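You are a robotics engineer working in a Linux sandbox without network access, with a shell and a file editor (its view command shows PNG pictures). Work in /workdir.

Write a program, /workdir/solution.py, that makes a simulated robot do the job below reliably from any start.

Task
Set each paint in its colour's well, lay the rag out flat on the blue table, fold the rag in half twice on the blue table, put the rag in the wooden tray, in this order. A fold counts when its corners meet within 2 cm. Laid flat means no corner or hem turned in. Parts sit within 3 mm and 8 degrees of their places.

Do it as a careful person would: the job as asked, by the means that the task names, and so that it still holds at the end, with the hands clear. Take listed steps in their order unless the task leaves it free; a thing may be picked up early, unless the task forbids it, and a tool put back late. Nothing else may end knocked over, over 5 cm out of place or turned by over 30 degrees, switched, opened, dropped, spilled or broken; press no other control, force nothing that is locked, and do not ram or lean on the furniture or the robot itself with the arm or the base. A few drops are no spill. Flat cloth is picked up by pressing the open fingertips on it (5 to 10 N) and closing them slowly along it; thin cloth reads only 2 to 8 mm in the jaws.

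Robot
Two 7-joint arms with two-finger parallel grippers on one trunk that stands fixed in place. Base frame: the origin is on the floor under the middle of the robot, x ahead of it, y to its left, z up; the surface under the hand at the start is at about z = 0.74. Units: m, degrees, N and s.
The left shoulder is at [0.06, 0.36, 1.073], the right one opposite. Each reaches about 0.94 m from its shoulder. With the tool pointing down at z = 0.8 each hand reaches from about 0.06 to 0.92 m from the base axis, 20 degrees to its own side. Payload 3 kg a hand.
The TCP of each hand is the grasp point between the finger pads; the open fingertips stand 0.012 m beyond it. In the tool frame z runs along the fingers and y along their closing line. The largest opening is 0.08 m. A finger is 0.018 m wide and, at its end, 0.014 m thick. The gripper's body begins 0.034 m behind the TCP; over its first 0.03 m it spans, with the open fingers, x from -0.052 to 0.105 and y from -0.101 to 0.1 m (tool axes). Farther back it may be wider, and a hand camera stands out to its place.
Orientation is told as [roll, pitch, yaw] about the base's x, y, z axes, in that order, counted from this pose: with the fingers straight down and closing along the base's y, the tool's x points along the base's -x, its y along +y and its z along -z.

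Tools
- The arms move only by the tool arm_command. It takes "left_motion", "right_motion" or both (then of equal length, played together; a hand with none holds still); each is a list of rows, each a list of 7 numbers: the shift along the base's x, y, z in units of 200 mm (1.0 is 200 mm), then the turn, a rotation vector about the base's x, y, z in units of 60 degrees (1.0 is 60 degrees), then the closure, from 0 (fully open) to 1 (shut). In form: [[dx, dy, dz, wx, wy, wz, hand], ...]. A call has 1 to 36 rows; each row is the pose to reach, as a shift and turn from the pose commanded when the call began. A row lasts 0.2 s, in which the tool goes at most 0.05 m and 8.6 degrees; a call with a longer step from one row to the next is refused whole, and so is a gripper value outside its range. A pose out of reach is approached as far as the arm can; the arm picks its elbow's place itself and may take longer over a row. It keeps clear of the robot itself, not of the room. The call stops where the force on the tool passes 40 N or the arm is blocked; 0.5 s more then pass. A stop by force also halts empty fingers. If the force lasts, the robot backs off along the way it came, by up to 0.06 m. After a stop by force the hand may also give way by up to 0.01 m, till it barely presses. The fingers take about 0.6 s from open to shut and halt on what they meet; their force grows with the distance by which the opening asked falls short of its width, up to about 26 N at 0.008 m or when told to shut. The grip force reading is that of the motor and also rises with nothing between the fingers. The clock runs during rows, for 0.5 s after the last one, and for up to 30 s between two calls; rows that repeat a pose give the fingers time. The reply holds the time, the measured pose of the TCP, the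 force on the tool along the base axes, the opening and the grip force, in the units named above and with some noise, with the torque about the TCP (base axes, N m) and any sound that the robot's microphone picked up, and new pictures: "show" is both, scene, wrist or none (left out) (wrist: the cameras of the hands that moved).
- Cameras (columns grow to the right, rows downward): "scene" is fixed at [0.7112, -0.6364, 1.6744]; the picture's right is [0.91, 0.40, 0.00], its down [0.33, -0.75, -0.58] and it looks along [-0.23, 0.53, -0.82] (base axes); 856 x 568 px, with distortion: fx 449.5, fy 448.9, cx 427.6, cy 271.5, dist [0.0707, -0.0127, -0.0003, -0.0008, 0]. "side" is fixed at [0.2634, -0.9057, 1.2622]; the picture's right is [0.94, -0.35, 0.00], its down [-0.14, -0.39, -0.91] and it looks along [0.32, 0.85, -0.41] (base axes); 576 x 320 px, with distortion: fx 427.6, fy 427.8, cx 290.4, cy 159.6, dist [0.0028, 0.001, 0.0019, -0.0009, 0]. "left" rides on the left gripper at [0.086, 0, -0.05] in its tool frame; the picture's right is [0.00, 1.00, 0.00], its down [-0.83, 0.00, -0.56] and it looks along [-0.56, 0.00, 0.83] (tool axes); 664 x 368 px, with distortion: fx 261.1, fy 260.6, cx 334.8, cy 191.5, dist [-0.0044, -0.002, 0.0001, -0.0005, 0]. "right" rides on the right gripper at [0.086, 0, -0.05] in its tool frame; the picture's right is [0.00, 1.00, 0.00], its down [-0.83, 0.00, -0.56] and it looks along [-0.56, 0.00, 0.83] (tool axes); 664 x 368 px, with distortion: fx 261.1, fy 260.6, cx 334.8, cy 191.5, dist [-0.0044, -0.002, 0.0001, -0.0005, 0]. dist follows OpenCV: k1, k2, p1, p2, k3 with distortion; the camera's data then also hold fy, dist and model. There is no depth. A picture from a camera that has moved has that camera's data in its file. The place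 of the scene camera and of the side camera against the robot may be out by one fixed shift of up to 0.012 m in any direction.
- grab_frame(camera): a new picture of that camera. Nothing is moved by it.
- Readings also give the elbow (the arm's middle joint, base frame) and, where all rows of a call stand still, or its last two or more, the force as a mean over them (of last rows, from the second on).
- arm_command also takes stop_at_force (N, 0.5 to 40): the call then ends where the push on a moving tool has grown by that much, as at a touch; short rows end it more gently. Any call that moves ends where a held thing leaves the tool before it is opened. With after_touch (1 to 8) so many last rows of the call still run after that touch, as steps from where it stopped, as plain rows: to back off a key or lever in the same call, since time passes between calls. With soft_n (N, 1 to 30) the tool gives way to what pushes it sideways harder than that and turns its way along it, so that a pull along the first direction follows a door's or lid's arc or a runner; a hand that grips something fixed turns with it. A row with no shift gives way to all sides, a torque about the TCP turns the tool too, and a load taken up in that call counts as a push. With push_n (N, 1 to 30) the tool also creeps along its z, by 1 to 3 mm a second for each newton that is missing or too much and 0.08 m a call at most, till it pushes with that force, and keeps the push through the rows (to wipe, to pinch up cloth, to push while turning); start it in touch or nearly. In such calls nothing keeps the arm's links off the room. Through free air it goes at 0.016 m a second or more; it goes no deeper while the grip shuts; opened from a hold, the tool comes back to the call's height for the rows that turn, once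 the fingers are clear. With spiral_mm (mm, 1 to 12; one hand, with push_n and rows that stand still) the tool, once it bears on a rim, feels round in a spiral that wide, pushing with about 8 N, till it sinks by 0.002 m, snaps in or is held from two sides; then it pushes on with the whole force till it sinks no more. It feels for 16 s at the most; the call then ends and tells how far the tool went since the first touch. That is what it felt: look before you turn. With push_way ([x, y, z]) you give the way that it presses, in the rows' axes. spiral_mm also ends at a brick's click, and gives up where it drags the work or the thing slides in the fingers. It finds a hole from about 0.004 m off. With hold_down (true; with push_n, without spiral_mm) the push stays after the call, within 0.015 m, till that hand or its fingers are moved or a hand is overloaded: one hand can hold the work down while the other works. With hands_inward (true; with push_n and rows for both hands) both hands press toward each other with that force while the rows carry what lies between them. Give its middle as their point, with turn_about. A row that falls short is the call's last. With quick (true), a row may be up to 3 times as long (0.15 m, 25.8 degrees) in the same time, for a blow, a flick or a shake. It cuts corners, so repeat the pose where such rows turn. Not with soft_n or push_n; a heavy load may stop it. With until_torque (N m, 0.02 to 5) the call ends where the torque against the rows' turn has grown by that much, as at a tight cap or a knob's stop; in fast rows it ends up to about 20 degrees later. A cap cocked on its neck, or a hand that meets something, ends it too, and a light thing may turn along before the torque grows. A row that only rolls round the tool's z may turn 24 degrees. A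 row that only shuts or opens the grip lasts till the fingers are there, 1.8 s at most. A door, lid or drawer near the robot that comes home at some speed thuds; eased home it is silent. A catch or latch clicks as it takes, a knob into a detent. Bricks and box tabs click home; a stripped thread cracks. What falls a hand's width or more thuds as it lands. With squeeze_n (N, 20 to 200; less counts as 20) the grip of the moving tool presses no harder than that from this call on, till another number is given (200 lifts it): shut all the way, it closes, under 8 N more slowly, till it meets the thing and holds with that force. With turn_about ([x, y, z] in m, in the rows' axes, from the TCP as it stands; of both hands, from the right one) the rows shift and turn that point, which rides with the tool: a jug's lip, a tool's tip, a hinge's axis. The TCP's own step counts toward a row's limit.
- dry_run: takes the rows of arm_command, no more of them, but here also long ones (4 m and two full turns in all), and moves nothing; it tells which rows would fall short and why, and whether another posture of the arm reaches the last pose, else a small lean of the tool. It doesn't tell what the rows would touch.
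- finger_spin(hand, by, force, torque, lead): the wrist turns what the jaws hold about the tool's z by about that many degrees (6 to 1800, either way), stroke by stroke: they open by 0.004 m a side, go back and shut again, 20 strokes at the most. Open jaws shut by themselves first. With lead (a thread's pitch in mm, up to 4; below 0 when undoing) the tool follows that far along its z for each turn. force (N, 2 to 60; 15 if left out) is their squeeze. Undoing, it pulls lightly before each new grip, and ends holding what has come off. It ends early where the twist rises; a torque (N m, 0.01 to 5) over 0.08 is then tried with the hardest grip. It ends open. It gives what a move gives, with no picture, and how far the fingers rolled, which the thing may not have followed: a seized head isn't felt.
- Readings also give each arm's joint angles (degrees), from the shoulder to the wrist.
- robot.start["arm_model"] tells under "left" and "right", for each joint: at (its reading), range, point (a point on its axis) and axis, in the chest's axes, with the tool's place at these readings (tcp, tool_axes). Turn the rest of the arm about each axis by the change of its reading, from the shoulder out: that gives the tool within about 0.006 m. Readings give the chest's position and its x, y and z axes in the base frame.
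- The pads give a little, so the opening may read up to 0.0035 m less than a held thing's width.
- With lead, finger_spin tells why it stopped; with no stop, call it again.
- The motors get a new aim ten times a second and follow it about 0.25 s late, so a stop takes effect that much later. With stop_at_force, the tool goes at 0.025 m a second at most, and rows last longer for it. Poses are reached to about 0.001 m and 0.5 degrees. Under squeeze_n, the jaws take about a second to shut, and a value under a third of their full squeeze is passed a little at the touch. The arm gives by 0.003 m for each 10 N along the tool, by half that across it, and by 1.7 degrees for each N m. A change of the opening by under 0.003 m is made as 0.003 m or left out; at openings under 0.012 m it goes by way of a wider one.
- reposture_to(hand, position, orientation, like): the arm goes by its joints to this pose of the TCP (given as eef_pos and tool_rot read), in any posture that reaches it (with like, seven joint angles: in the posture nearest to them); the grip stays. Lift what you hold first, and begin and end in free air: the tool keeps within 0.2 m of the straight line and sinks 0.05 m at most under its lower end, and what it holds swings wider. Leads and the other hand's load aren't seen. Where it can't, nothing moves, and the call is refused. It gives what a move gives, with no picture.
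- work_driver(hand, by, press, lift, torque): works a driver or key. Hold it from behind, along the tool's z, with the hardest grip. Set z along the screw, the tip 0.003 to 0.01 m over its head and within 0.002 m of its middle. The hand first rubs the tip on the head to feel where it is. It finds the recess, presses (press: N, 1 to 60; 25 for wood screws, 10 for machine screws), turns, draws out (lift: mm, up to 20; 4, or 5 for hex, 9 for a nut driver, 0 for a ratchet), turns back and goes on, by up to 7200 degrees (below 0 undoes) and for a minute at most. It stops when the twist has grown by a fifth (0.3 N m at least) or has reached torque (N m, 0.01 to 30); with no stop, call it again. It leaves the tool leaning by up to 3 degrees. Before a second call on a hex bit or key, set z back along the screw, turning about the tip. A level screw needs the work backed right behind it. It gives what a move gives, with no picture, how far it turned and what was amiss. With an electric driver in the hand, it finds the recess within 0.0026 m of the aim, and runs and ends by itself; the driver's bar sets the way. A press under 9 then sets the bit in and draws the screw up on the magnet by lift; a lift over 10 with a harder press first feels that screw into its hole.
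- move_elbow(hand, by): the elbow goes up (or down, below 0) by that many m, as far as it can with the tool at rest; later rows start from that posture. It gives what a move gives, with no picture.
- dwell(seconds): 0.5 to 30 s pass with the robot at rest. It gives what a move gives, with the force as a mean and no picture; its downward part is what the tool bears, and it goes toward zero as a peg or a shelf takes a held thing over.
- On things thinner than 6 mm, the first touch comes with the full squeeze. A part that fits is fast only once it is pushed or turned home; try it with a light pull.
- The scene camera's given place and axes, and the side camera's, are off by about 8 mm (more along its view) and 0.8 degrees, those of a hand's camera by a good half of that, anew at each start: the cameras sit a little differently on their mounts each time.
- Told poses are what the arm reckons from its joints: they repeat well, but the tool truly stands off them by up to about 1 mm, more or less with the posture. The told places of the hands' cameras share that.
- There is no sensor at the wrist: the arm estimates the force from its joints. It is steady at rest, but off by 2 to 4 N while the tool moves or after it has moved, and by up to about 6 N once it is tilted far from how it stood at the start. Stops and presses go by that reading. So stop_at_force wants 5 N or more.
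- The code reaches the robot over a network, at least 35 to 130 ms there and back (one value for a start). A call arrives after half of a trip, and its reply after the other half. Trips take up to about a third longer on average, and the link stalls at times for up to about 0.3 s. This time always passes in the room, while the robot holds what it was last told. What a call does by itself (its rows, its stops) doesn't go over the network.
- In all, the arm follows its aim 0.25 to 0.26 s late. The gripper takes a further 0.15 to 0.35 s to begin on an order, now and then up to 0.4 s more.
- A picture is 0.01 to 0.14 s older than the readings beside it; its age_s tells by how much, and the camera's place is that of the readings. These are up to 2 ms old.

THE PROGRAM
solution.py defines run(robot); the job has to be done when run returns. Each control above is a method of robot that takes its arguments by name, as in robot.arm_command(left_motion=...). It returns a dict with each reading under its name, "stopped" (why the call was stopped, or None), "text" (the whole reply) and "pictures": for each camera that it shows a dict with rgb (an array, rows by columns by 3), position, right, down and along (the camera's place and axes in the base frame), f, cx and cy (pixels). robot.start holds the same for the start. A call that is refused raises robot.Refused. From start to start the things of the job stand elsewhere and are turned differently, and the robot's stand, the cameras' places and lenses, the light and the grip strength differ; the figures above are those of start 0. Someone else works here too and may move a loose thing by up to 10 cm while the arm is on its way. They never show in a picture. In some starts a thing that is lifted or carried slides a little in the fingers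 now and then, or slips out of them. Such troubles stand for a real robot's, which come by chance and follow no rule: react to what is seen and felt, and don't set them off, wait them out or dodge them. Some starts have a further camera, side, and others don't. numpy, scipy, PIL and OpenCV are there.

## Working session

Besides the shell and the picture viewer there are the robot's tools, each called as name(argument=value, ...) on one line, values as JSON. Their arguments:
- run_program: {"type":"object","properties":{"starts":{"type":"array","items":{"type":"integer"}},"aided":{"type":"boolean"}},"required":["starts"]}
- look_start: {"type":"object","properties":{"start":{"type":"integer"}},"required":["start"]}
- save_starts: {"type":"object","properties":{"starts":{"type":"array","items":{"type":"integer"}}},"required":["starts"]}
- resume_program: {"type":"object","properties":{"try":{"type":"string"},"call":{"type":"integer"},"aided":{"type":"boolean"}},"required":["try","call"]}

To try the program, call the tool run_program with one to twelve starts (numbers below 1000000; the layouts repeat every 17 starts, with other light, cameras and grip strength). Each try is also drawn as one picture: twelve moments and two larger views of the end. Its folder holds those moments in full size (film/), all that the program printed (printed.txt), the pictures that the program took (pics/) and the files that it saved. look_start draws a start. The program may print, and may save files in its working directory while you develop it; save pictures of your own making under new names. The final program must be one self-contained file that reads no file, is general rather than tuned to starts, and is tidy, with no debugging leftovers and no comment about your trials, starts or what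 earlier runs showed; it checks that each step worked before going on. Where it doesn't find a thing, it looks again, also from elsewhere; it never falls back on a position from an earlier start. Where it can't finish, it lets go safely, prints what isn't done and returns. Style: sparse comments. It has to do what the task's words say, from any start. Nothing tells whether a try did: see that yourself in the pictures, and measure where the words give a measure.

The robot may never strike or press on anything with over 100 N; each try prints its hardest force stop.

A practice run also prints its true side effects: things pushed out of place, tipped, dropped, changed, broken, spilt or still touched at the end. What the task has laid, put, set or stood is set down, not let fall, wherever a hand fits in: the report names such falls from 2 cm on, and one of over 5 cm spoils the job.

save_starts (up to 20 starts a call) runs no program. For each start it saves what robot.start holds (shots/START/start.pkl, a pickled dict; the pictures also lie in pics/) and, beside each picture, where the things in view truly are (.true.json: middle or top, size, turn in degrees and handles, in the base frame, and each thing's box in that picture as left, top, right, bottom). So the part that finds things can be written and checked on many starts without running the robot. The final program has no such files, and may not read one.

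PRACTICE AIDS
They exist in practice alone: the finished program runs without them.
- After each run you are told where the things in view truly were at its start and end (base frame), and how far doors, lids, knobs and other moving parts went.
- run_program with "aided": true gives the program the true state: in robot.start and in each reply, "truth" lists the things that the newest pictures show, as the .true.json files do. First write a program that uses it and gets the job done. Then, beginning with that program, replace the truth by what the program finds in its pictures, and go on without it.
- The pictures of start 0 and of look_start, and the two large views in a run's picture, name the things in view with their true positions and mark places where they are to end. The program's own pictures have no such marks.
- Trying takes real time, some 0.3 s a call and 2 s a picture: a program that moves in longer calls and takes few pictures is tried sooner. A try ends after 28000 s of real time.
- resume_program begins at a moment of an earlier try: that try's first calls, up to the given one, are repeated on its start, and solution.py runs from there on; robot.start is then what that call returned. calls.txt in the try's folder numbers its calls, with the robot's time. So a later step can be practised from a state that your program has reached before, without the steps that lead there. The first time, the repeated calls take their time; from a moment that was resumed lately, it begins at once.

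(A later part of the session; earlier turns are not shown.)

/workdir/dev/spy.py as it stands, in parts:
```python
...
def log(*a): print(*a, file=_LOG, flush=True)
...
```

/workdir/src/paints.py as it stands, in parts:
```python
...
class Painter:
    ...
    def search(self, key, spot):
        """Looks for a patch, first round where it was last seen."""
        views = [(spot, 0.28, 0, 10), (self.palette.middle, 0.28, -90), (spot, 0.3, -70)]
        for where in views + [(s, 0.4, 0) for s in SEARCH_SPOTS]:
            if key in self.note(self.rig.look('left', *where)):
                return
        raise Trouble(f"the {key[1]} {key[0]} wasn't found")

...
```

```bash
cd /workdir && cat dev/spy.py dev/hook.py dev/r1.py dev/sm.sh dev/fake.py dev/sheet.py dev/vt.py
```

```text
import os as _os, time as _time, json as _json
_LOG = open('log.txt', 'w')
def log(*a): print(*a, file=_LOG, flush=True)
np.set_printoptions(precision=4, suppress=True, linewidth=200)
_T0 = _time.time(); LIMIT = 3000
class Spy:
    def __init__(s, r):
        s.r = r; s.start = r.start; s.Refused = r.Refused; s.n = 0; s.truth = r.start.get('truth'); s.last = r.start
    def __getattr__(s, name):
        f = getattr(s.r, name)
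        def call(**k):
            t0 = _time.time()
            if t0 - _T0 > LIMIT: raise SystemError('time')
            r = f(**k); s.n += name != 'dry_run'
            if r.get('truth'): s.truth = r['truth']
            if name == 'dry_run': return r
            if name == 'grab_frame':
                log(f"#{s.n} pic {k['camera']}")
                if r.get('truth'): _json.dump(r['truth'], open(f'truth_{s.n}.json', 'w'))
                return r
            s.last = r
            hs = [h for h in ('left', 'right') if h + '_motion' in k or k.get('hand') == h]
            o = ' '.join(f'{a}={v}' for a, v in k.items() if not a.endswith('_motion'))
            log(f"#{s.n} t={r.get('time')} ({_time.time()-t0:.0f}s) {name if name!='arm_command' else len(k[hs[0]+'_motion'])} {o}")
            for h in hs: log(f"    {h[0]} {r[h+'_eef_pos']} {r[h+'_tool_rot']} F={r[h+'_contact_force']} gap={r[h+'_finger_gap']} gf={r[h+'_grasp_force']} q={[round(x) for x in r[h+'_joint angles']]}")
            if r.get('stopped'): log('    STOP', r['stopped'])
            for l in r['text'].split('\n'):
                if l and not l.startswith(('left_', 'right_', 'time', 'chest', 'stopped in', 'stops so far')) and 'joints allow' not in l: log('    TEXT', l)
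            return r
        return call
    def thing(s, name): return [t for t in s.truth if t['name'] == name]
def variant(tag):
    for i in range(100):
        try: _os.mkdir(f'/tmp/var_{tag}_{i}'); return i
        except FileExistsError: pass

START = int(_os.getcwd().split('start')[-1])
import sys as _sys
def I(a): return np.round(np.asarray(a, float) * 1000).astype(int)
def UV(spy, name, o=(0, 0), fresh=False):
    if not spy.truth: return
    if fresh: spy.grab_frame(camera='scene')
    t = spy.thing('rag')
    if not t or 'own_corners' not in t[0]: return
    t = t[0]; c = np.array(t['own_corners']); d = c[:, :2] - o; D = lambda i, j: int(1000 * np.linalg.norm(c[i] - c[j]))
    log('UV', name, 'u', I(d[:, 0]), 'v', I(d[:, 1]), 'z', I(c[:, 2] - 0.74), 'max', max(D(i, j) for i in range(4) for j in range(4)), 'top', round(t['top_z'] * 1000 - 740), 'open', t['lies_open'])
    return c
def _wrap(cls, name, after):
    f = getattr(cls, name)
    def g(s, *a, **k):
        who = _sys._getframe(1).f_code.co_name; log('>>', name, 'from', who); r = f(s, *a, **k); after(s, r, who); return r
    setattr(cls, name, g)
_view = Rig.view
def _v(s, h): s.last_view = _view(s, h); return s.last_view
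Rig.view = _v
_N = {}
def _tag(who): _N[who] = _N.get(who, 0) + 1; return f'{who}{_N[who]}'
def _shot(view, name, middle, z, points=None):
    g = make_grid(middle, 0.21, 0.001); im = view.plan(g, z)[0][..., ::-1].copy()
    if points is not None: cv2.polylines(im, [np.round((points - g[0, 0]) / 0.001).astype(np.int32)[:, ::-1].copy()], True, (0, 255, 0))
    cv2.imwrite(f't_{name}.png', im[::-1, ::-1])
def _look(s, rag, who):
    n = _tag(who); _shot(s.rig.last_view, n, rag.middle, RAG_Z, rag.points); c = rag.corners(); a = rag.heading(0)
    log('SEE', n, 'u', I(c[:, 0] - s.edge), 'v', I(c[:, 1]), 'size', I(rag.size(a)), 'angle', round(a, 1), 'area', round(rag.area / 0.1024, 3)); UV(s.rig.robot, n, (s.edge, 0))
_wrap(Folder, 'look', _look)
def _scoop(s, r, who):
    n = _tag('shut_' + who); log('N', n, r, s.rig.gap('left'), s.rig.gap('right')); UV(s.rig.robot, n, (s.edge, 0), True)
_wrap(Folder, 'scoop', _scoop)
for _n in ('first_fold', 'second_fold', 'lay_flat', 'take_square'): _wrap(Folder, _n, lambda s, r, who, n=_n: log('N', n, r))
def _tray(s, r, who):
    n = _tag('tray'); _shot(s.rig.last_view, n, s.tray.middle, 0.748); log('N in_tray', r); UV(s.rig.robot, n, s.tray.middle)
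_wrap(Folder, 'in_tray', _tray)
def _find(s, r, who):
    t = s.rig.robot.truth and s.rig.robot.thing('wooden tray')
    log('TRAY', I(s.middle), round(s.angle), t and (I(s.middle - t[0]['centre'][:2]), round(wrap(s.angle - t[0]['yaw'], 90), 1)))
_wrap(Tray, 'find', _find)
def _init(s, r, who):
    t = s.rig.robot.truth and s.rig.robot.thing('blue table')
    log('N table', I(s.edge), 'lane', I(s.lane), t and I([s.edge - t[0]['top'][0] + 0.35, s.parking[1] - 0.14 - t[0]['top'][1] + 0.7]))
_wrap(Folder, '__init__', _init)
_follow = Folder.follow
def _f(s, poses, **k):
    r = _follow(s, poses, **k); who = _sys._getframe(1).f_code.co_name
    if PICS and k.get('rest') and (who == 'scoop' or k.get('step') == 0.012):
        n = _tag(who)
        for h in poses[0]: cv2.imwrite(f'v_{n}_{h[0]}.png', _view(s.rig, h).rgb[..., ::-1])
    return r
Folder.follow = _f; PICS = True

def run(robot):
    global LEFT_INSET
    LEFT_INSET = {6: 0.04, 23: 0.03, 1: 0.04, 0: 0.04, 13: 0.03, 9: 0.04, 5: 0.03, 14: 0.04, 2: 0.03, 8: 0.04, 16: 0.03, 4: 0.04}.get(START, 0.035); log('VAR', LEFT_INSET)
    rig = Rig(Spy(robot)); p = Painter(rig)
    try:
        rig.stand_aside('right'); p.calibrate(); f = Folder(rig, p.palette); f.tray.slide(f.parking, -90.0)
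        f.lay_flat(); f.first_fold(); f.second_fold(); swing = f.take_square()
        if swing: f.lay_in_tray(swing); f.in_tray()
        f.tray.slide(*f.tray.home); f.in_tray()
    except (Trouble, robot.Refused) as e: log('TROUBLE', e)
    except Exception:
        import traceback; log('TROUBLE', traceback.format_exc())
#!/bin/bash
# sm.sh run regex [starts regex]
for d in $(ls -d /workdir/runs/$(printf %03d $1)_start* | sort -t t -k3 -n | grep -E "start(${3:-.*})\$"); do echo "== ${d##*start} $(grep -h '^VAR' $d/log.txt | sed 's/VAR//' | tr '\n' '|' | cut -c1-80)"; grep -E "^($2)|STOP.*block|TEXT.*reach.*\(row|^TROUBLE|STOP.*40 N|^[A-Za-z]*Error" $d/log.txt | sed -E 's/^(UV|N) //; s/  */ /g; s/\[ /[/g; s/ open [0-9.]+//; s/ hand out of reach, approached as far as the arm can://; s/0\.0([0-9]{3})/\1/g; s/stopped in //; s/the force on the tool passed its limit at //; s/\(the readings.*stop\)//; s/; the commanded.*//' | cut -c1-130; done
"""runs solution.run against a crude fake robot with a painted scene, to catch plain errors"""
import sys, os, json, pickle, numpy as np, runpy, tempfile, cv2
from scipy.spatial.transform import Rotation as R
start=pickle.load(open('/workdir/shots/0/start.pkl','rb')); os.chdir(tempfile.mkdtemp(suffix='_start0')); G=runpy.run_path('/workdir/solution.py'); G=G['run'].__globals__
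W=dict(rag=((0.56,0.15),(0.3,0.22),0),tray=((0.55,-0.08),-62))
def render(p):
    v=G['View'](dict(p,rgb=np.zeros((368,664,3),np.uint8))); px=np.stack(np.meshgrid(np.arange(664),np.arange(368)),-1); q=v.ground(px,0.741); im=np.zeros((368,664,3),np.uint8); im[:]=(50,25,20)
    im[(q[...,0]>0.345)&(q[...,1]>-0.51)]=(90,115,135); t=np.abs((v.ground(px,0.77)-W['tray'][0])@G['frame'](W['tray'][1]).T).max(-1); im[t<0.12]=(190,155,110)
    c,s,a=W['rag']; r=(q-c)@G['frame'](a).T; m=(np.abs(r)<np.array(s)/2).all(-1); im[m]=(190,185,170); im[m&(r[...,1]%0.045<0.009)]=(190,100,68); return im
class Robot:
    class Refused(Exception): pass
    def __init__(s): s.start=dict(start); s.st=dict(start); s.n=0
    def rep(s): s.n+=1; return dict(s.st, stopped=None, text='')
    def arm_command(s,**k):
        for h in ('left','right'):
            if h+'_motion' in k:
                m=np.array(k[h+'_motion']); assert len(m)<=36; d=np.diff(np.r_[np.zeros((1,7)),m],axis=0); json.dumps(k)
                assert np.linalg.norm(d[:,:3],axis=1).max()*0.2<=0.0501,(s.n,d)
                s.st[h+'_eef_pos']=list(np.array(s.st[h+'_eef_pos'])+m[-1,:3]*0.2)
                s.st[h+'_tool_rot']=list((R.from_rotvec(m[-1,3:6]*60,degrees=True)*R.from_euler('xyz',s.st[h+'_tool_rot'],degrees=True)).as_euler('xyz',degrees=True))
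                s.st[h+'_finger_gap']=max(0.003,0.08*(1-m[-1,6]))
        return s.rep()
    def grab_frame(s,camera):
        if camera=='scene': return s.rep()
        r,p,y=s.st[camera+'_tool_rot']; A=G['facing'](y,p,r); P=dict(start['pictures'][camera],position=s.st[camera+'_eef_pos']+A@G['CAMERA_MOUNT'],right=A@[0,1,0],down=A@[-.829,0,-.559],along=A@[-.559,0,.829]); P['rgb']=render(P)
        return dict(s.rep(),pictures={camera:P})
    def move_elbow(s,**k): return s.rep()
    def dry_run(s,**k): json.dumps(k); return dict(text='every row is in reach')
    def reposture_to(s,hand,position,orientation,like=None): s.st[hand+'_eef_pos']=position; s.st[hand+'_tool_rot']=orientation; return s.rep()
    def dwell(s,**k): return s.rep()
def calibrate(s):
    s.palette=object.__new__(G['Palette']); s.palette.middle=np.array([0.6,0.55]); s.palette.angle=30
G['Painter'].calibrate=calibrate; G['Painter'].set_all=calibrate
def after(cls,name,fn):
    f=getattr(G[cls],name)
    def g(s,*a,**k): r=f(s,*a,**k); fn(s,*a); return r
    setattr(G[cls],name,g)
after('Tray','hand_pose',lambda s,m,a,rise=0: rise==0.001 and W.update(tray=(m,a),rag=(m,(.16,.16),a) if W.get('in') else W['rag']))
after('Folder','shake_out',lambda s:W.update(rag=((0.58,0),(.316,.316),0)))
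after('Folder','drag_hem',lambda s,x,i:W.update(rag=((x+.158,0),(.316,.316),0)))
after('Folder','turn_over',lambda s,t,p,w:W.update(rag=((0.56,0),(.16,.316 if p==0 else .16),0)))
def push(s,a,b,axes,op,turn=0,hand=0):
    c,z,an=W['rag']; W['rag']=(b+(np.array(c)-a)@G['frame'](turn),z,an+turn)
after('Folder','push',push); after('Folder','lay_in_tray',lambda s,w:W.update({'rag':(W['tray'][0],(.16,.16),0),'in':1}))
r=Robot(); G['run'](r); print(r.n,'calls'); os.system("test -f log.txt && grep -E '^(N|SEE|TRAY|TROUBLE|  File|[A-Za-z]*Error)' log.txt; rm -rf "+os.getcwd())
from ld import *
n=int(sys.argv[1]); sc=float(sys.argv[2]); names=sys.argv[3].split(','); sel=[int(a) for a in sys.argv[5:]]; mode=sys.argv[4] if len(sys.argv)>4 else 'h'
ds=[d for d in runs(n) if not sel or sno(d) in sel]
def get(d,nm):
    im=cv2.imread(f'{d}/{nm}.png')
    if im is None: return np.zeros((10,10,3),np.uint8)
    if nm.startswith('v_'): im=im[60:330,150:520]
    im=cv2.resize(im,None,fx=sc,fy=sc,interpolation=cv2.INTER_AREA); cv2.putText(im,f'{sno(d)} {nm[2:]}',(3,12),0,.4,(0,255,255),1); return im
if mode=='h': tile([get(d,nm) for nm in names for d in ds],len(ds))
elif mode=='v': tile([get(d,nm) for d in ds for nm in names],len(names))
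else: tile([get(d,nm) for d in ds for nm in names],int(mode))
from ld import *
import time
globals().update(src('core','see','patch','table'))
def mkview(p,gap=0.08,err=np.zeros(6)):
    v=View(p,err); u=View(p); cam=np.array([[0,1,0],[-.829,0,-.559],[-.559,0,.829]]).T; A=u.axes@cam.T; P=u.origin-A@CAMERA_MOUNT
    for side in (1,-1): v.hide(P+[(x,side*(gap/2+y),z) for x,y,z in FINGER_HULL]@A.T)
    return v
def show(v,P,z,rag=None,sc=.45,crop=None):
    im=v.plan(P.grid,z)[0][...,::-1].copy(); im[~P.seen]//=3
    for m,c in ((P.table,(255,200,0)),(P.wood,(0,255,255)),(rag,(0,255,0))):
        if m is not None: cv2.drawContours(im,cv2.findContours(m.astype(np.uint8),cv2.RETR_EXTERNAL,cv2.CHAIN_APPROX_NONE)[0],-1,c,1 if sc>.6 else 2)
    if crop is not None:
        i,j=np.round((crop[0]-P.grid[0,0])/CELL).astype(int); h=crop[1]; im=im[max(i-h,0):i+h,max(j-h,0):j+h]
    return cv2.resize(im[::-1,::-1],None,fx=sc,fy=sc,interpolation=cv2.INTER_AREA)
if __name__=='__main__':
    ims=[]
    for d in runs(32):
        p=pics(d)[1]; v=mkview(p); t=truth0(sno(d)); t0=time.time(); P=Plan(v,TABLE_Z); r=P.rag(); dt=time.time()-t0; T=Plan(v,RIM_Z).tray(); tb=t['blue table']['top']
        e,n=P.table_limit(0),P.table_limit(1)
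        print(sno(d),round(p['f']),'%.2fs'%dt,'edge',e and round((e-tb[0]+.35)*1e3,1),'end',n and round((n-tb[1]+.7)*1e3,1),'tray',T and (np.round((T[0]-t['wooden tray']['centre'][:2])*1e3),round(wrap(T[1]-t['wooden tray']['yaw'],90),1)))
        ims.append(show(v,P,TABLE_Z,r,.36))
    tile(ims,4)
import re
def calib(d):
    l=[l for l in open(d+'/log.txt') if l.startswith('calib')][-1]; return np.array(re.search(r'\[(.*)\]',l)[1].split(),float)
def allpics(d):
    """[(call number, camera, picture)] in order"""
    L=[(int(l.split()[0][1:]),l.split()[2]) for l in open(d+'/log.txt') if re.match(r'#\d+ pic',l)]
    F=sorted(f for f in glob.glob(d+'/pics/*.png') if '/000_' not in f); F.sort(key=lambda f:int(os.path.basename(f).split('_')[0])); assert len(F)==len(L),(len(F),len(L))
    return [(n,c,f) for (n,c),f in zip(L,F)]
def load(f): p=json.load(open(f[:-3]+'json')); p['rgb']=cv2.imread(f)[...,::-1].copy(); return p
def rag_truth(d,n):
    t=[t for t in json.load(open(f'{d}/truth_{n}.json')) if t['name']=='rag']; return np.array(t[0]['own_corners']) if t else None
```

```bash
cd /workdir && dev/sm.sh 55 '(UV|SEE) (first_fold[12]|second_fold[23]|tray2)' '0|1|4|5|8|9|13|14|6' | cut -c1-120
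```

```text
== 0  0.04|
SEE first_fold1 u [1 1 295 296] v [162 -157 -157 161] size [304 325] angle 0.0 area 0.914
first_fold1 u [-18 -22 296 297] v [160 -157 -158 161] z [-10 3 1 1] max 450 top 7
SEE first_fold2 u [137 138 295 296] v [161 -166 -157 160] size [173 330] angle 0.9 area 0.516
first_fold2 u [284 289 296 296] v [161 -155 -158 160] z [13 7 1 1] max 319 top 16
SEE second_fold2 u [0 0 299 302] v [80 -86 -91 69] size [306 173] angle -0.9 area 0.484
second_fold2 u [301 -16 -18 300] v [-79 -75 -83 -91] z [13 0 -5 1] max 319 top 16
SEE second_fold3 u [141 136 294 300] v [80 -98 -91 67] size [164 179] angle -0.9 area 0.261
second_fold3 u [298 294 293 296] v [-81 -80 -87 -92] z [5 6 15 1] max 15 top 34
tray2 u [-19 -24 -33 -29] v [-116 -110 -111 -121] z [11 10 19 6] max 16 top 37
== 1  0.04|
 STOP row 1 (right hand): 40 N 
SEE first_fold1 u [1 1 295 296] v [167 -154 -152 165] size [304 326] angle 0.0 area 0.917
first_fold1 u [-19 -22 295 295] v [166 -152 -150 167] z [-10 3 1 1] max 449 top 7
SEE first_fold2 u [137 138 295 293] v [164 -160 -151 165] size [169 332] angle -0.3 area 0.506
first_fold2 u [286 293 295 294] v [168 -149 -150 165] z [11 3 1 1] max 318 top 17
SEE second_fold2 u [1 0 297 299] v [79 -86 -90 69] size [307 169] angle -2.1 area 0.471
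second_fold2 u [299 -19 -20 296] v [-80 -78 -81 -88] z [12 -2 -5 1] max 319 top 17
SEE second_fold3 u [141 138 296 298] v [73 -98 -89 69] size [165 171] angle 1.2 area 0.257
second_fold3 u [299 294 292 295] v [-81 -82 -84 -88] z [8 8 13 1] max 13 top 34
tray2 u [-87 -87 -88 -90] v [-79 -71 -67 -74] z [26 24 30 18] max 14 top 41
== 4  0.04|
SEE first_fold1 u [1 3 295 296] v [222 -101 -104 219] size [305 329] angle 0.0 area 0.925
first_fold1 u [-19 -26 293 296] v [221 -98 -103 218] z [-13 -2 1 1] max 451 top 6
SEE first_fold2 u [104 104 257 259] v [215 -114 -108 221] size [167 336] angle 0.0 area 0.512
first_fold2 u [257 263 255 263] v [218 -99 -108 211] z [10 1 1 1] max 326 top 17
SEE second_fold2 u [1 2 312 303] v [142 -23 -12 143] size [310 168] angle 0.0 area 0.476
second_fold2 u [306 -13 -22 299] v [-10 -18 -10 -17] z [10 1 -4 1] max 328 top 17
SEE second_fold3 u [116 106 276 279] v [143 -25 -15 148] size [175 176] angle -0.5 area 0.275
second_fold3 u [258 274 275 250] v [-24 -14 -9 -29] z [7 6 9 1] max 33 top 32
tray2 u [-118 -112 -108 -116] v [-27 -44 -46 -17] z [10 8 9 6] max 30 top 35
== 5  0.03|
SEE first_fold1 u [1 1 296 298] v [160 -162 -168 154] size [308 328] angle -0.4 area 0.93
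first_fold1 u [-17 -24 296 298] v [157 -160 -168 154] z [-11 0 1 1] max 451 top 6
SEE first_fold2 u [101 102 260 261] v [153 -173 -167 153] size [171 332] angle -0.2 area 0.512
first_fold2 u [256 257 259 261] v [154 -162 -168 152] z [3 3 1 1] max 322 top 17
SEE second_fold2 u [0 0 301 299] v [79 -89 -82 75] size [306 172] angle -0.4 area 0.476
second_fold2 u [302 -16 -21 299] v [-79 -82 -85 -84] z [2 0 -5 1] max 323 top 17
SEE second_fold3 u [108 94 260 271] v [75 -93 -85 69] size [172 175] angle -2.0 area 0.259
second_fold3 u [256 256 256 253] v [-83 -78 -81 -87] z [2 5 12 1] max 12 top 34
tray2 u [-85 -76 -82 -89] v [-86 -82 -80 -82] z [10 10 14 6] max 13 top 36
== 6  0.04|
SEE first_fold1 u [3 1 299 294] v [161 -162 -155 164] size [306 329] angle 0.0 area 0.922
first_fold1 u [-18 -17 300 293] v [157 -159 -153 166] z [-13 3 1 1] max 449 top 7
SEE first_fold2 u [140 139 299 298] v [167 -160 -154 165] size [173 331] angle 0.0 area 0.52
first_fold2 u [278 295 298 297] v [163 -147 -152 166] z [19 5 1 1] max 318 top 19
SEE second_fold2 u [2 1 300 299] v [77 -93 -87 71] size [302 171] angle -0.3 area 0.479
second_fold2 u [298 -14 -19 300] v [-67 -83 -87 -86] z [19 1 -5 1] max 319 top 19
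SEE second_fold3 u [140 140 300 301] v [78 -97 -88 71] size [165 177] angle 0.0 area 0.263
second_fold3 u [298 298 294 300] v [-75 -74 -79 -87] z [13 16 22 1] max 23 top 35
tray2 u [-38 -39 -45 -34] v [-98 -95 -92 -91] z [30 31 40 6] max 35 top 46
== 8  0.04|
SEE first_fold1 u [1 0 294 297] v [164 -158 -156 160] size [304 324] angle 0.0 area 0.912
first_fold1 u [-17 -21 296 298] v [160 -157 -155 159] z [-10 3 1 1] max 449 top 7
SEE first_fold2 u [138 137 296 296] v [159 -162 -154 159] size [169 330] angle -0.6 area 0.503
first_fold2 u [288 294 297 296] v [161 -155 -154 159] z [11 3 1 1] max 316 top 17
SEE second_fold2 u [1 0 299 298] v [79 -87 -86 72] size [306 168] angle -1.2 area 0.47
second_fold2 u [301 -16 -15 300] v [-78 -82 -85 -86] z [12 -3 -5 1] max 317 top 17
SEE second_fold3 u [142 138 296 301] v [77 -92 -85 70] size [167 171] angle -0.4 area 0.256
second_fold3 u [299 297 291 296] v [-79 -79 -81 -86] z [9 10 15 1] max 15 top 35
tray2 u [-61 -61 -65 -72] v [-102 -98 -91 -96] z [16 16 23 6] max 19 top 42
== 9  0.04|
SEE first_fold1 u [2 2 296 295] v [162 -158 -157 162] size [303 327] angle 0.0 area 0.916
first_fold1 u [-21 -22 295 295] v [162 -157 -157 164] z [-8 2 1 1] max 451 top 7
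SEE first_fold2 u [136 138 294 291] v [159 -166 -158 167] size [167 333] angle 0.2 area 0.502
first_fold2 u [289 298 294 294] v [167 -152 -158 161] z [4 2 1 1] max 325 top 17
SEE second_fold2 u [-1 1 308 297] v [79 -85 -74 80] size [308 168] angle 0.4 area 0.469
second_fold2 u [307 -14 -19 301] v [-72 -82 -79 -77] z [4 1 -4 1] max 326 top 17
SEE second_fold3 u [149 144 310 317] v [79 -88 -73 86] size [174 177] angle 0.0 area 0.266
second_fold3 u [299 308 306 293] v [-76 -70 -67 -80] z [4 7 15 1] max 23 top 31
tray2 u [-118 -115 -113 -117] v [-21 -29 -27 -13] z [8 12 19 6] max 19 top 38
== 13  0.03|
SEE first_fold1 u [1 0 294 294] v [130 -192 -193 126] size [306 326] angle -0.2 area 0.925
first_fold1 u [-19 -23 295 295] v [129 -189 -191 128] z [-11 2 1 1] max 449 top 7
SEE first_fold2 u [137 140 297 295] v [126 -201 -191 125] size [171 333] angle 0.5 area 0.516
first_fold2 u [285 291 297 294] v [127 -187 -190 126] z [14 6 1 1] max 317 top 17
SEE second_fold2 u [-2 -1 299 298] v [46 -121 -114 42] size [306 172] angle 0.0 area 0.481
second_fold2 u [299 -18 -20 298] v [-105 -110 -116 -114] z [14 0 -5 1] max 319 top 17
SEE second_fold3 u [142 136 295 302] v [51 -124 -116 44] size [165 178] angle -1.2 area 0.264
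second_fold3 u [297 298 295 294] v [-107 -99 -105 -115] z [9 8 15 1] max 17 top 38
tray2 u [-86 -78 -84 -94] v [-83 -82 -78 -82] z [11 11 19 6] max 16 top 41
== 14  0.04|
SEE first_fold1 u [1 1 295 296] v [185 -135 -136 185] size [304 327] angle 0.0 area 0.923
first_fold1 u [-19 -22 296 296] v [184 -134 -136 185] z [-9 2 1 1] max 450 top 7
SEE first_fold2 u [137 137 295 292] v [183 -142 -136 188] size [169 334] angle -0.2 area 0.507
first_fold2 u [292 298 295 295] v [188 -132 -136 183] z [2 2 1 1] max 324 top 17
SEE second_fold2 u [-1 -2 305 295] v [96 -67 -55 100] size [308 169] angle 0.8 area 0.472
second_fold2 u [306 -15 -19 301] v [-54 -66 -64 -59] z [2 1 -5 1] max 325 top 17
SEE second_fold3 u [146 141 307 314] v [99 -71 -58 103] size [174 175] angle 0.0 area 0.27
second_fold3 u [297 307 306 292] v [-59 -56 -54 -63] z [4 7 12 1] max 19 top 33
tray2 u [-80 -76 -77 -80] v [-83 -87 -84 -77] z [7 11 17 6] max 13 top 38
```

```bash
cd /workdir && cat dev/ld.py dev/ik.py | head -60; ls runs/055_start0 | head -80 | tr '\n' ' '; tail -3 runs/055_start0/calls.txt; du -sh runs; df -h . | tail -1
```

```text
import glob,json,cv2,numpy as np,sys,os
sys.path.insert(0,'/workdir/dev')
def src(*names):
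    g={}
    for n in names: exec(open(f'/workdir/src/{n}.py').read(),g)
    return g
def pics(d,cam='left',start=False):
    out=[]
    for f in sorted(glob.glob(f'{d}/pics/*_{cam}.png')):
        if '/000_' in f and not start: continue
        p=json.load(open(f[:-3]+'json')); p['rgb']=cv2.imread(f)[...,::-1].copy(); p['file']=f; out.append(p)
    return out
def tile(ims,cols,name='/workdir/dev/a.png'):
    W=max(i.shape[1] for i in ims);H=max(i.shape[0] for i in ims)
    ims=[cv2.copyMakeBorder(i,0,H-i.shape[0]+2,0,W-i.shape[1]+2,0) for i in ims]
    while len(ims)%cols: ims.append(ims[0]*0)
    cv2.imwrite(name,np.vstack([np.hstack(ims[i:i+cols]) for i in range(0,len(ims),cols)]))
def runs(n): return sorted(glob.glob(f'/workdir/runs/{n:03d}_start*'),key=lambda d:int(d.split('start')[1]))
def sno(d): return int(d.split('start')[1])
def truth0(s):
    d=json.load(open(f'/workdir/shots/{s%17}/pics/000_scene.true.json')); d=[v for v in d.values() if isinstance(v,list) and v and isinstance(v[0],dict)][0]
    return {a['name']:a for a in d}
import pickle,glob,numpy as np,sys
from scipy.spatial.transform import Rotation as R
from scipy.optimize import least_squares
sys.path.insert(0,'/workdir/dev')
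from ld import src
g=src('core'); facing,tipped=g['facing'],g['tipped']
S=pickle.load(open(sorted(glob.glob('/workdir/shots/*/start.pkl'))[0],'rb')); M=S['arm_model']; CH=np.array([0,0,1.073])
def fk(h,q):
    m=M[h]; Rm=np.eye(3); t=np.zeros(3); pts=[]
    for i in range(7):
        p=np.array(m['point'][i]); a=np.array(m['axis'][i]); pts.append(Rm@p+t+CH)
        r=R.from_rotvec(a/np.linalg.norm(a)*np.radians(q[i]-m['at'][i])).as_matrix(); t=Rm@(p-r@p)+t; Rm=Rm@r
    return Rm@np.array(m['tcp'])+t+CH, Rm@np.array(m['tool_axes']).T, np.array(pts)
def swivel(h,pts):
    s,e,w=pts[0],pts[3],pts[5]; d=(w-s)/np.linalg.norm(w-s); up=np.array([0,0,1.])-d*d[2]; up/=np.linalg.norm(up); out=np.cross(up,d)*(1 if h=='left' else -1)
    return np.degrees(np.arctan2((e-s)@out,(e-s)@up))
def ik(h,p,A,sw,q0):
    def f(q):
        P,B,pts=fk(h,q); return np.r_[(P-p)*100,R.from_matrix(B@A.T).as_rotvec()*20,(swivel(h,pts)-sw)*.05]
    r=least_squares(f,q0,max_nfev=60); return r.x,r.cost,fk(h,r.x)[2]
if __name__=='__main__':
    rng=np.array(M['left']['range'])
    for h,k in (('left',1),):
      for name,p,roll,t in (('x355 y147',(.325,.147,.75),45,0),('x355 y06',(.325,.06,.75),45,-12),('x355 y11',(.325,.11,.75),45,-12),('x505 y147',(.475,.147,.75),45,0),('x505 y06',(.475,.06,.75),45,-12),('x255',(.24,.147,.75),22,0),('x255 y06',(.24,.06,.75),22,-12),('end',(.62,.06,.79),-25,-12)):
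        A=tipped(facing(-k*90,t),0,roll); q=np.array(M[h]['at'],float); q[6]=-40; print(name)
        for sw in (0,20,40,60,80,100):
            q,c,pts=ik(h,np.array(p),A,sw,q); print('  ',sw,np.round(q).astype(int),'elbow',np.round(pts[3],2),'' if c<1e-3 else 'X')
calls.txt film film.png log.txt pics printed.txt solution.py t_draw_near1.png t_first_fold1.png t_first_fold2.png t_lay_flat1.png t_lay_flat2.png t_lay_flat3.png t_lay_flat4.png t_second_fold1.png t_second_fold2.png t_second_fold3.png t_take_square1.png t_take_square2.png t_tray1.png t_tray2.png truth_105.json truth_106.json truth_108.json truth_109.json truth_11.json truth_111.json truth_114.json truth_116.json truth_117.json truth_123.json truth_131.json truth_139.json truth_14.json truth_145.json truth_146.json truth_148.json truth_149.json truth_151.json truth_154.json truth_156.json truth_157.json truth_16.json truth_163.json truth_171.json truth_179.json truth_185.json truth_187.json truth_189.json truth_19.json truth_198.json truth_200.json truth_208.json truth_21.json truth_210.json truth_24.json truth_3.json truth_32.json truth_35.json truth_5.json truth_51.json truth_63.json truth_7.json truth_75.json truth_87.json truth_9.json truth_99.json v_scoop1_l.png v_scoop1_r.png v_scoop2_l.png v_scoop2_r.png v_scoop3_l.png v_scoop3_r.png v_scoop4_l.png v_scoop4_r.png v_scoop5_r.png v_scoop6_r.png v_turn_over1_l.png v_turn_over1_r.png v_turn_over2_l.png 211 393.8 s grab_frame
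212 395.1 s arm_command
213 395.2 s grab_frame
7.3G	runs
/dev/vda        252G  9.0G   73G  11% /
```

```bash
cd /workdir && for s in 0 8 13 9 14 4 5; do echo "== $s $(grep -h '^N table' runs/055_start$s/log.txt)"; python - <<E
import re
L=open('/workdir/runs/055_start$s/log.txt').read().split('\n')
edge=int([l for l in L if l.startswith('N table')][0].split()[2])
for tag in ('N shut_first_fold1','N shut_second_fold1'):
    i=[k for k,l in enumerate(L) if l.startswith(tag)][0]
    print(L[i]); print(L[i+2][:110])
    P=[l for l in L[i:i+40] if re.match(r'    [lr] ',l)][:8]
    for l in P[4:6]:
        p=eval(re.search(r'\[.*?\]',l)[0]); print('   ',l[4],round(p[0]*1000-edge),round(p[1]*1000),round(p[2]*1000-740),re.search(r'gap=\S+ gf=\S+',l)[0],end='')
    print()
E
done
```

```text
== 0 N table 345 lane 0 [0 0]
N shut_first_fold1 45 0.0019 0.0019
UV shut_first_fold1 u [-13  -5 296 297] v [ 156 -153 -158  161] z [21 30  1  1] max 440 top 30 open 0.99
    l 266 124 45 gap=0.0019 gf=26.4    r 264 -142 46 gap=0.0019 gf=25.9
N shut_second_fold1 45 0.0029 0.0026
UV shut_second_fold1 u [301  -4  -5 300] v [-79 -70 -78 -91] z [13 29 29  1] max 306 top 31 open 0.52
    l 269 45 48 gap=0.0029 gf=26.2    r 269 -80 47 gap=0.0026 gf=25.7
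== 8 N table 344 lane 0 [-1  3]
N shut_first_fold1 45 0.0019 0.0019
UV shut_first_fold1 u [-12  -6 296 298] v [ 155 -154 -155  159] z [20 29  1  1] max 437 top 29 open 0.99
    l 266 123 46 gap=0.0019 gf=27.0    r 260 -140 46 gap=0.0019 gf=26.8
N shut_second_fold1 45 0.0027 0.0025
UV shut_second_fold1 u [301  -3   2 300] v [-78 -79 -83 -86] z [12 29 23  1] max 304 top 30 open 0.51
    l 272 50 46 gap=0.0027 gf=26.9    r 273 -75 46 gap=0.0025 gf=27.2
== 13 N table 346 lane -35 [ 1 -5]
N shut_first_fold1 45 0.0021 0.0021
UV shut_first_fold1 u [-14  -9 295 295] v [ 123 -182 -191  127] z [21 33  1  1] max 440 top 33 open 1.0
    l 265 99 46 gap=0.0021 gf=21.2    r 265 -177 46 gap=0.0021 gf=21.4
N shut_second_fold1 45 0.0029 0.0027
UV shut_second_fold1 u [299  -4  -5 298] v [-105 -104 -113 -114] z [14 30 29  1] max 304 top 30 open 0.53
    l 271 22 47 gap=0.0029 gf=21.6    r 271 -102 46 gap=0.0027 gf=21.1
== 9 N table 396 lane 0 [ 1 -5]
N shut_first_fold1 45 0.002 0.002
UV shut_first_fold1 u [ -6  -8 295 295] v [ 162 -150 -157  164] z [28 33  1  1] max 439 top 33 open 0.99
    l 264 125 46 gap=0.002 gf=21.1    r 266 -143 47 gap=0.002 gf=21.0
N shut_second_fold1 45 0.0029 0.0026
UV shut_second_fold1 u [307  -3  -5 301] v [-72 -79 -77 -77] z [ 4 28 28  1] max 312 top 33 open 0.51
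    l 284 61 46 gap=0.0029 gf=21.5    r 284 -64 48 gap=0.0026 gf=21.6
== 14 N table 345 lane 22 [0 2]
N shut_first_fold1 45 0.0019 0.0019
UV shut_first_fold1 u [-10  -8 296 296] v [ 182 -127 -136  185] z [22 33  1  1] max 441 top 33 open 0.98
    l 265 147 46 gap=0.0019 gf=28.4    r 263 -121 45 gap=0.0019 gf=30.8
N shut_second_fold1 45 0.0029 0.0026
UV shut_second_fold1 u [306  -3  -5 301] v [-54 -62 -60 -59] z [ 2 29 29  1] max 312 top 32 open 0.51
    l 282 78 47 gap=0.0026 gf=31.2    r 282 -47 46 gap=0.0026 gf=30.9
== 4 N table 446 lane 64 [ 1 -6]
N shut_first_fold1 45 0.0021 0.0018
UV shut_first_fold1 u [-13 -11 293 295] v [ 216  -86 -103  218] z [22 39  1  1] max 442 top 39 open 1.0
    l 233 178 46 gap=0.0021 gf=23.8    r 230 -91 46 gap=0.0018 gf=24.0
N shut_second_fold1 45 0.0026 0.0026
UV shut_second_fold1 u [306  -2  -5 299] v [-10 -13  -6 -17] z [10 30 32  1] max 311 top 36 open 0.52
    l 247 116 47 gap=0.0026 gf=23.6    r 248 -8 47 gap=0.0026 gf=24.0
== 5 N table 446 lane 0 [1 3]
N shut_first_fold1 45 0.0019 0.0019
UV shut_first_fold1 u [-11  -9 296 298] v [ 154 -153 -168  154] z [23 33  1  1] max 445 top 33 open 0.99
    l 230 126 46 gap=0.0019 gf=26.1    r 226 -152 47 gap=0.0019 gf=26.0
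N shut_second_fold1 45 0.0029 0.0026
UV shut_second_fold1 u [302  -5  -7 299] v [-79 -78 -81 -84] z [ 2 29 30  1] max 310 top 33 open 0.52
    l 232 50 47 gap=0.0029 gf=26.0    r 231 -74 46 gap=0.0026 gf=26.4
```

```bash
cd /workdir/dev && python sheet.py 55 0.9 v_turn_over1_l,v_turn_over1_r,v_turn_over2_l,v_turn_over2_r v 0 9 14 4
```

```text
(no output)
```

View /workdir/dev/a.png

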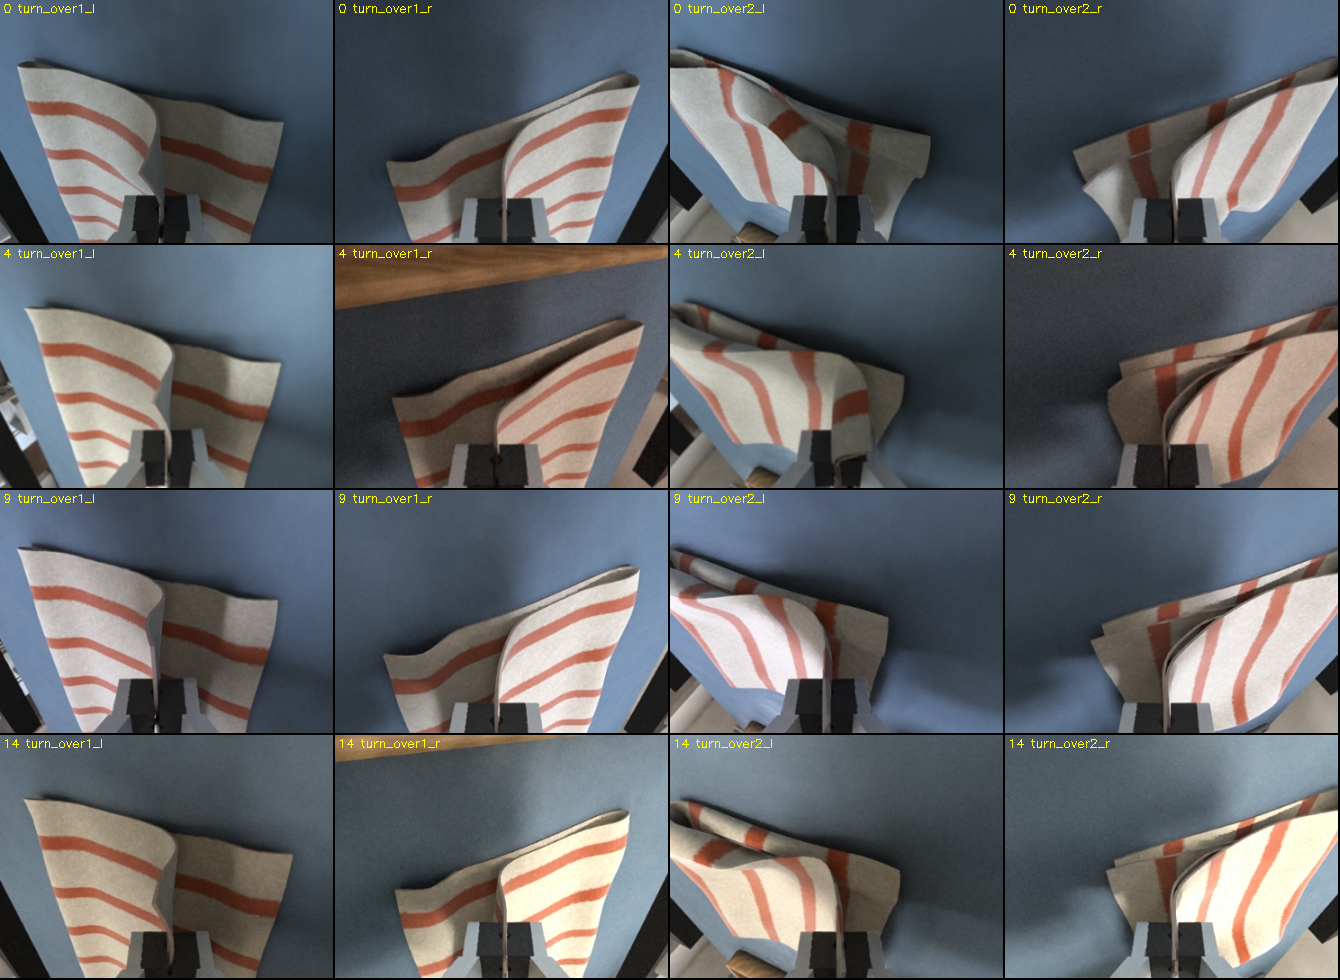

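```bash
cd /workdir/dev && python sheet.py 55 0.62 t_draw_near1,t_lay_flat1,t_lay_flat4,v_scoop1_l,v_scoop2_l v 0 6 23 9; grep -E '^UV (draw_near1|lay_flat)' ../runs/055_start{0,6,9}/log.txt | cut -d/ -f3- | cut -c1-150
```

```text
055_start0/log.txt:UV draw_near1 u [ 81  84 371 359] v [294 120  73 285] z [1 4 1 1] max 364 top 43 open 0.59
055_start0/log.txt:UV lay_flat1 u [ 89  89 396 393] v [ 170 -139 -159  157] z [1 5 3 2] max 449 top 16 open 0.99
055_start0/log.txt:UV lay_flat2 u [ 39  40 353 356] v [ 167 -149 -162  152] z [1 5 2 1] max 454 top 10 open 1.0
055_start0/log.txt:UV lay_flat3 u [ 43  37 350 362] v [ 165 -153 -161  158] z [1 4 2 1] max 449 top 10 open 1.0
055_start0/log.txt:UV lay_flat4 u [ 43  37 354 362] v [ 166 -153 -160  158] z [1 4 1 1] max 450 top 7 open 1.0
055_start6/log.txt:UV draw_near1 u [ 82  85 370 360] v [244  70  23 235] z [1 4 1 1] max 363 top 43 open 0.59
055_start6/log.txt:UV lay_flat1 u [163 167 474 465] v [ 169 -139 -156  158] z [1 5 3 4] max 449 top 17 open 0.98
055_start6/log.txt:UV lay_flat2 u [116 117 430 430] v [ 166 -150 -163  152] z [1 5 2 3] max 454 top 12 open 1.0
055_start6/log.txt:UV lay_flat3 u [122 113 426 439] v [ 164 -152 -161  157] z [1 4 2 1] max 449 top 9 open 1.0
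055_start6/log.txt:UV lay_flat4 u [122 113 428 439] v [ 165 -152 -162  157] z [1 4 1 1] max 449 top 7 open 1.0
055_start9/log.txt:UV draw_near1 u [ 80  83 368 358] v [244  70  23 235] z [1 4 1 1] max 363 top 43 open 0.59
055_start9/log.txt:UV lay_flat1 u [ 90  90 400 386] v [ 172 -139 -157  159] z [1 5 2 2] max 452 top 17 open 0.97
055_start9/log.txt:UV lay_flat2 u [ 41  41 354 355] v [ 168 -148 -161  156] z [1 5 2 2] max 454 top 11 open 1.0
055_start9/log.txt:UV lay_flat3 u [ 45  38 351 362] v [ 167 -152 -160  161] z [1 4 2 1] max 450 top 10 open 1.0
055_start9/log.txt:UV lay_flat4 u [ 45  38 355 362] v [ 168 -152 -160  161] z [1 4 1 1] max 451 top 7 open 1.0
```

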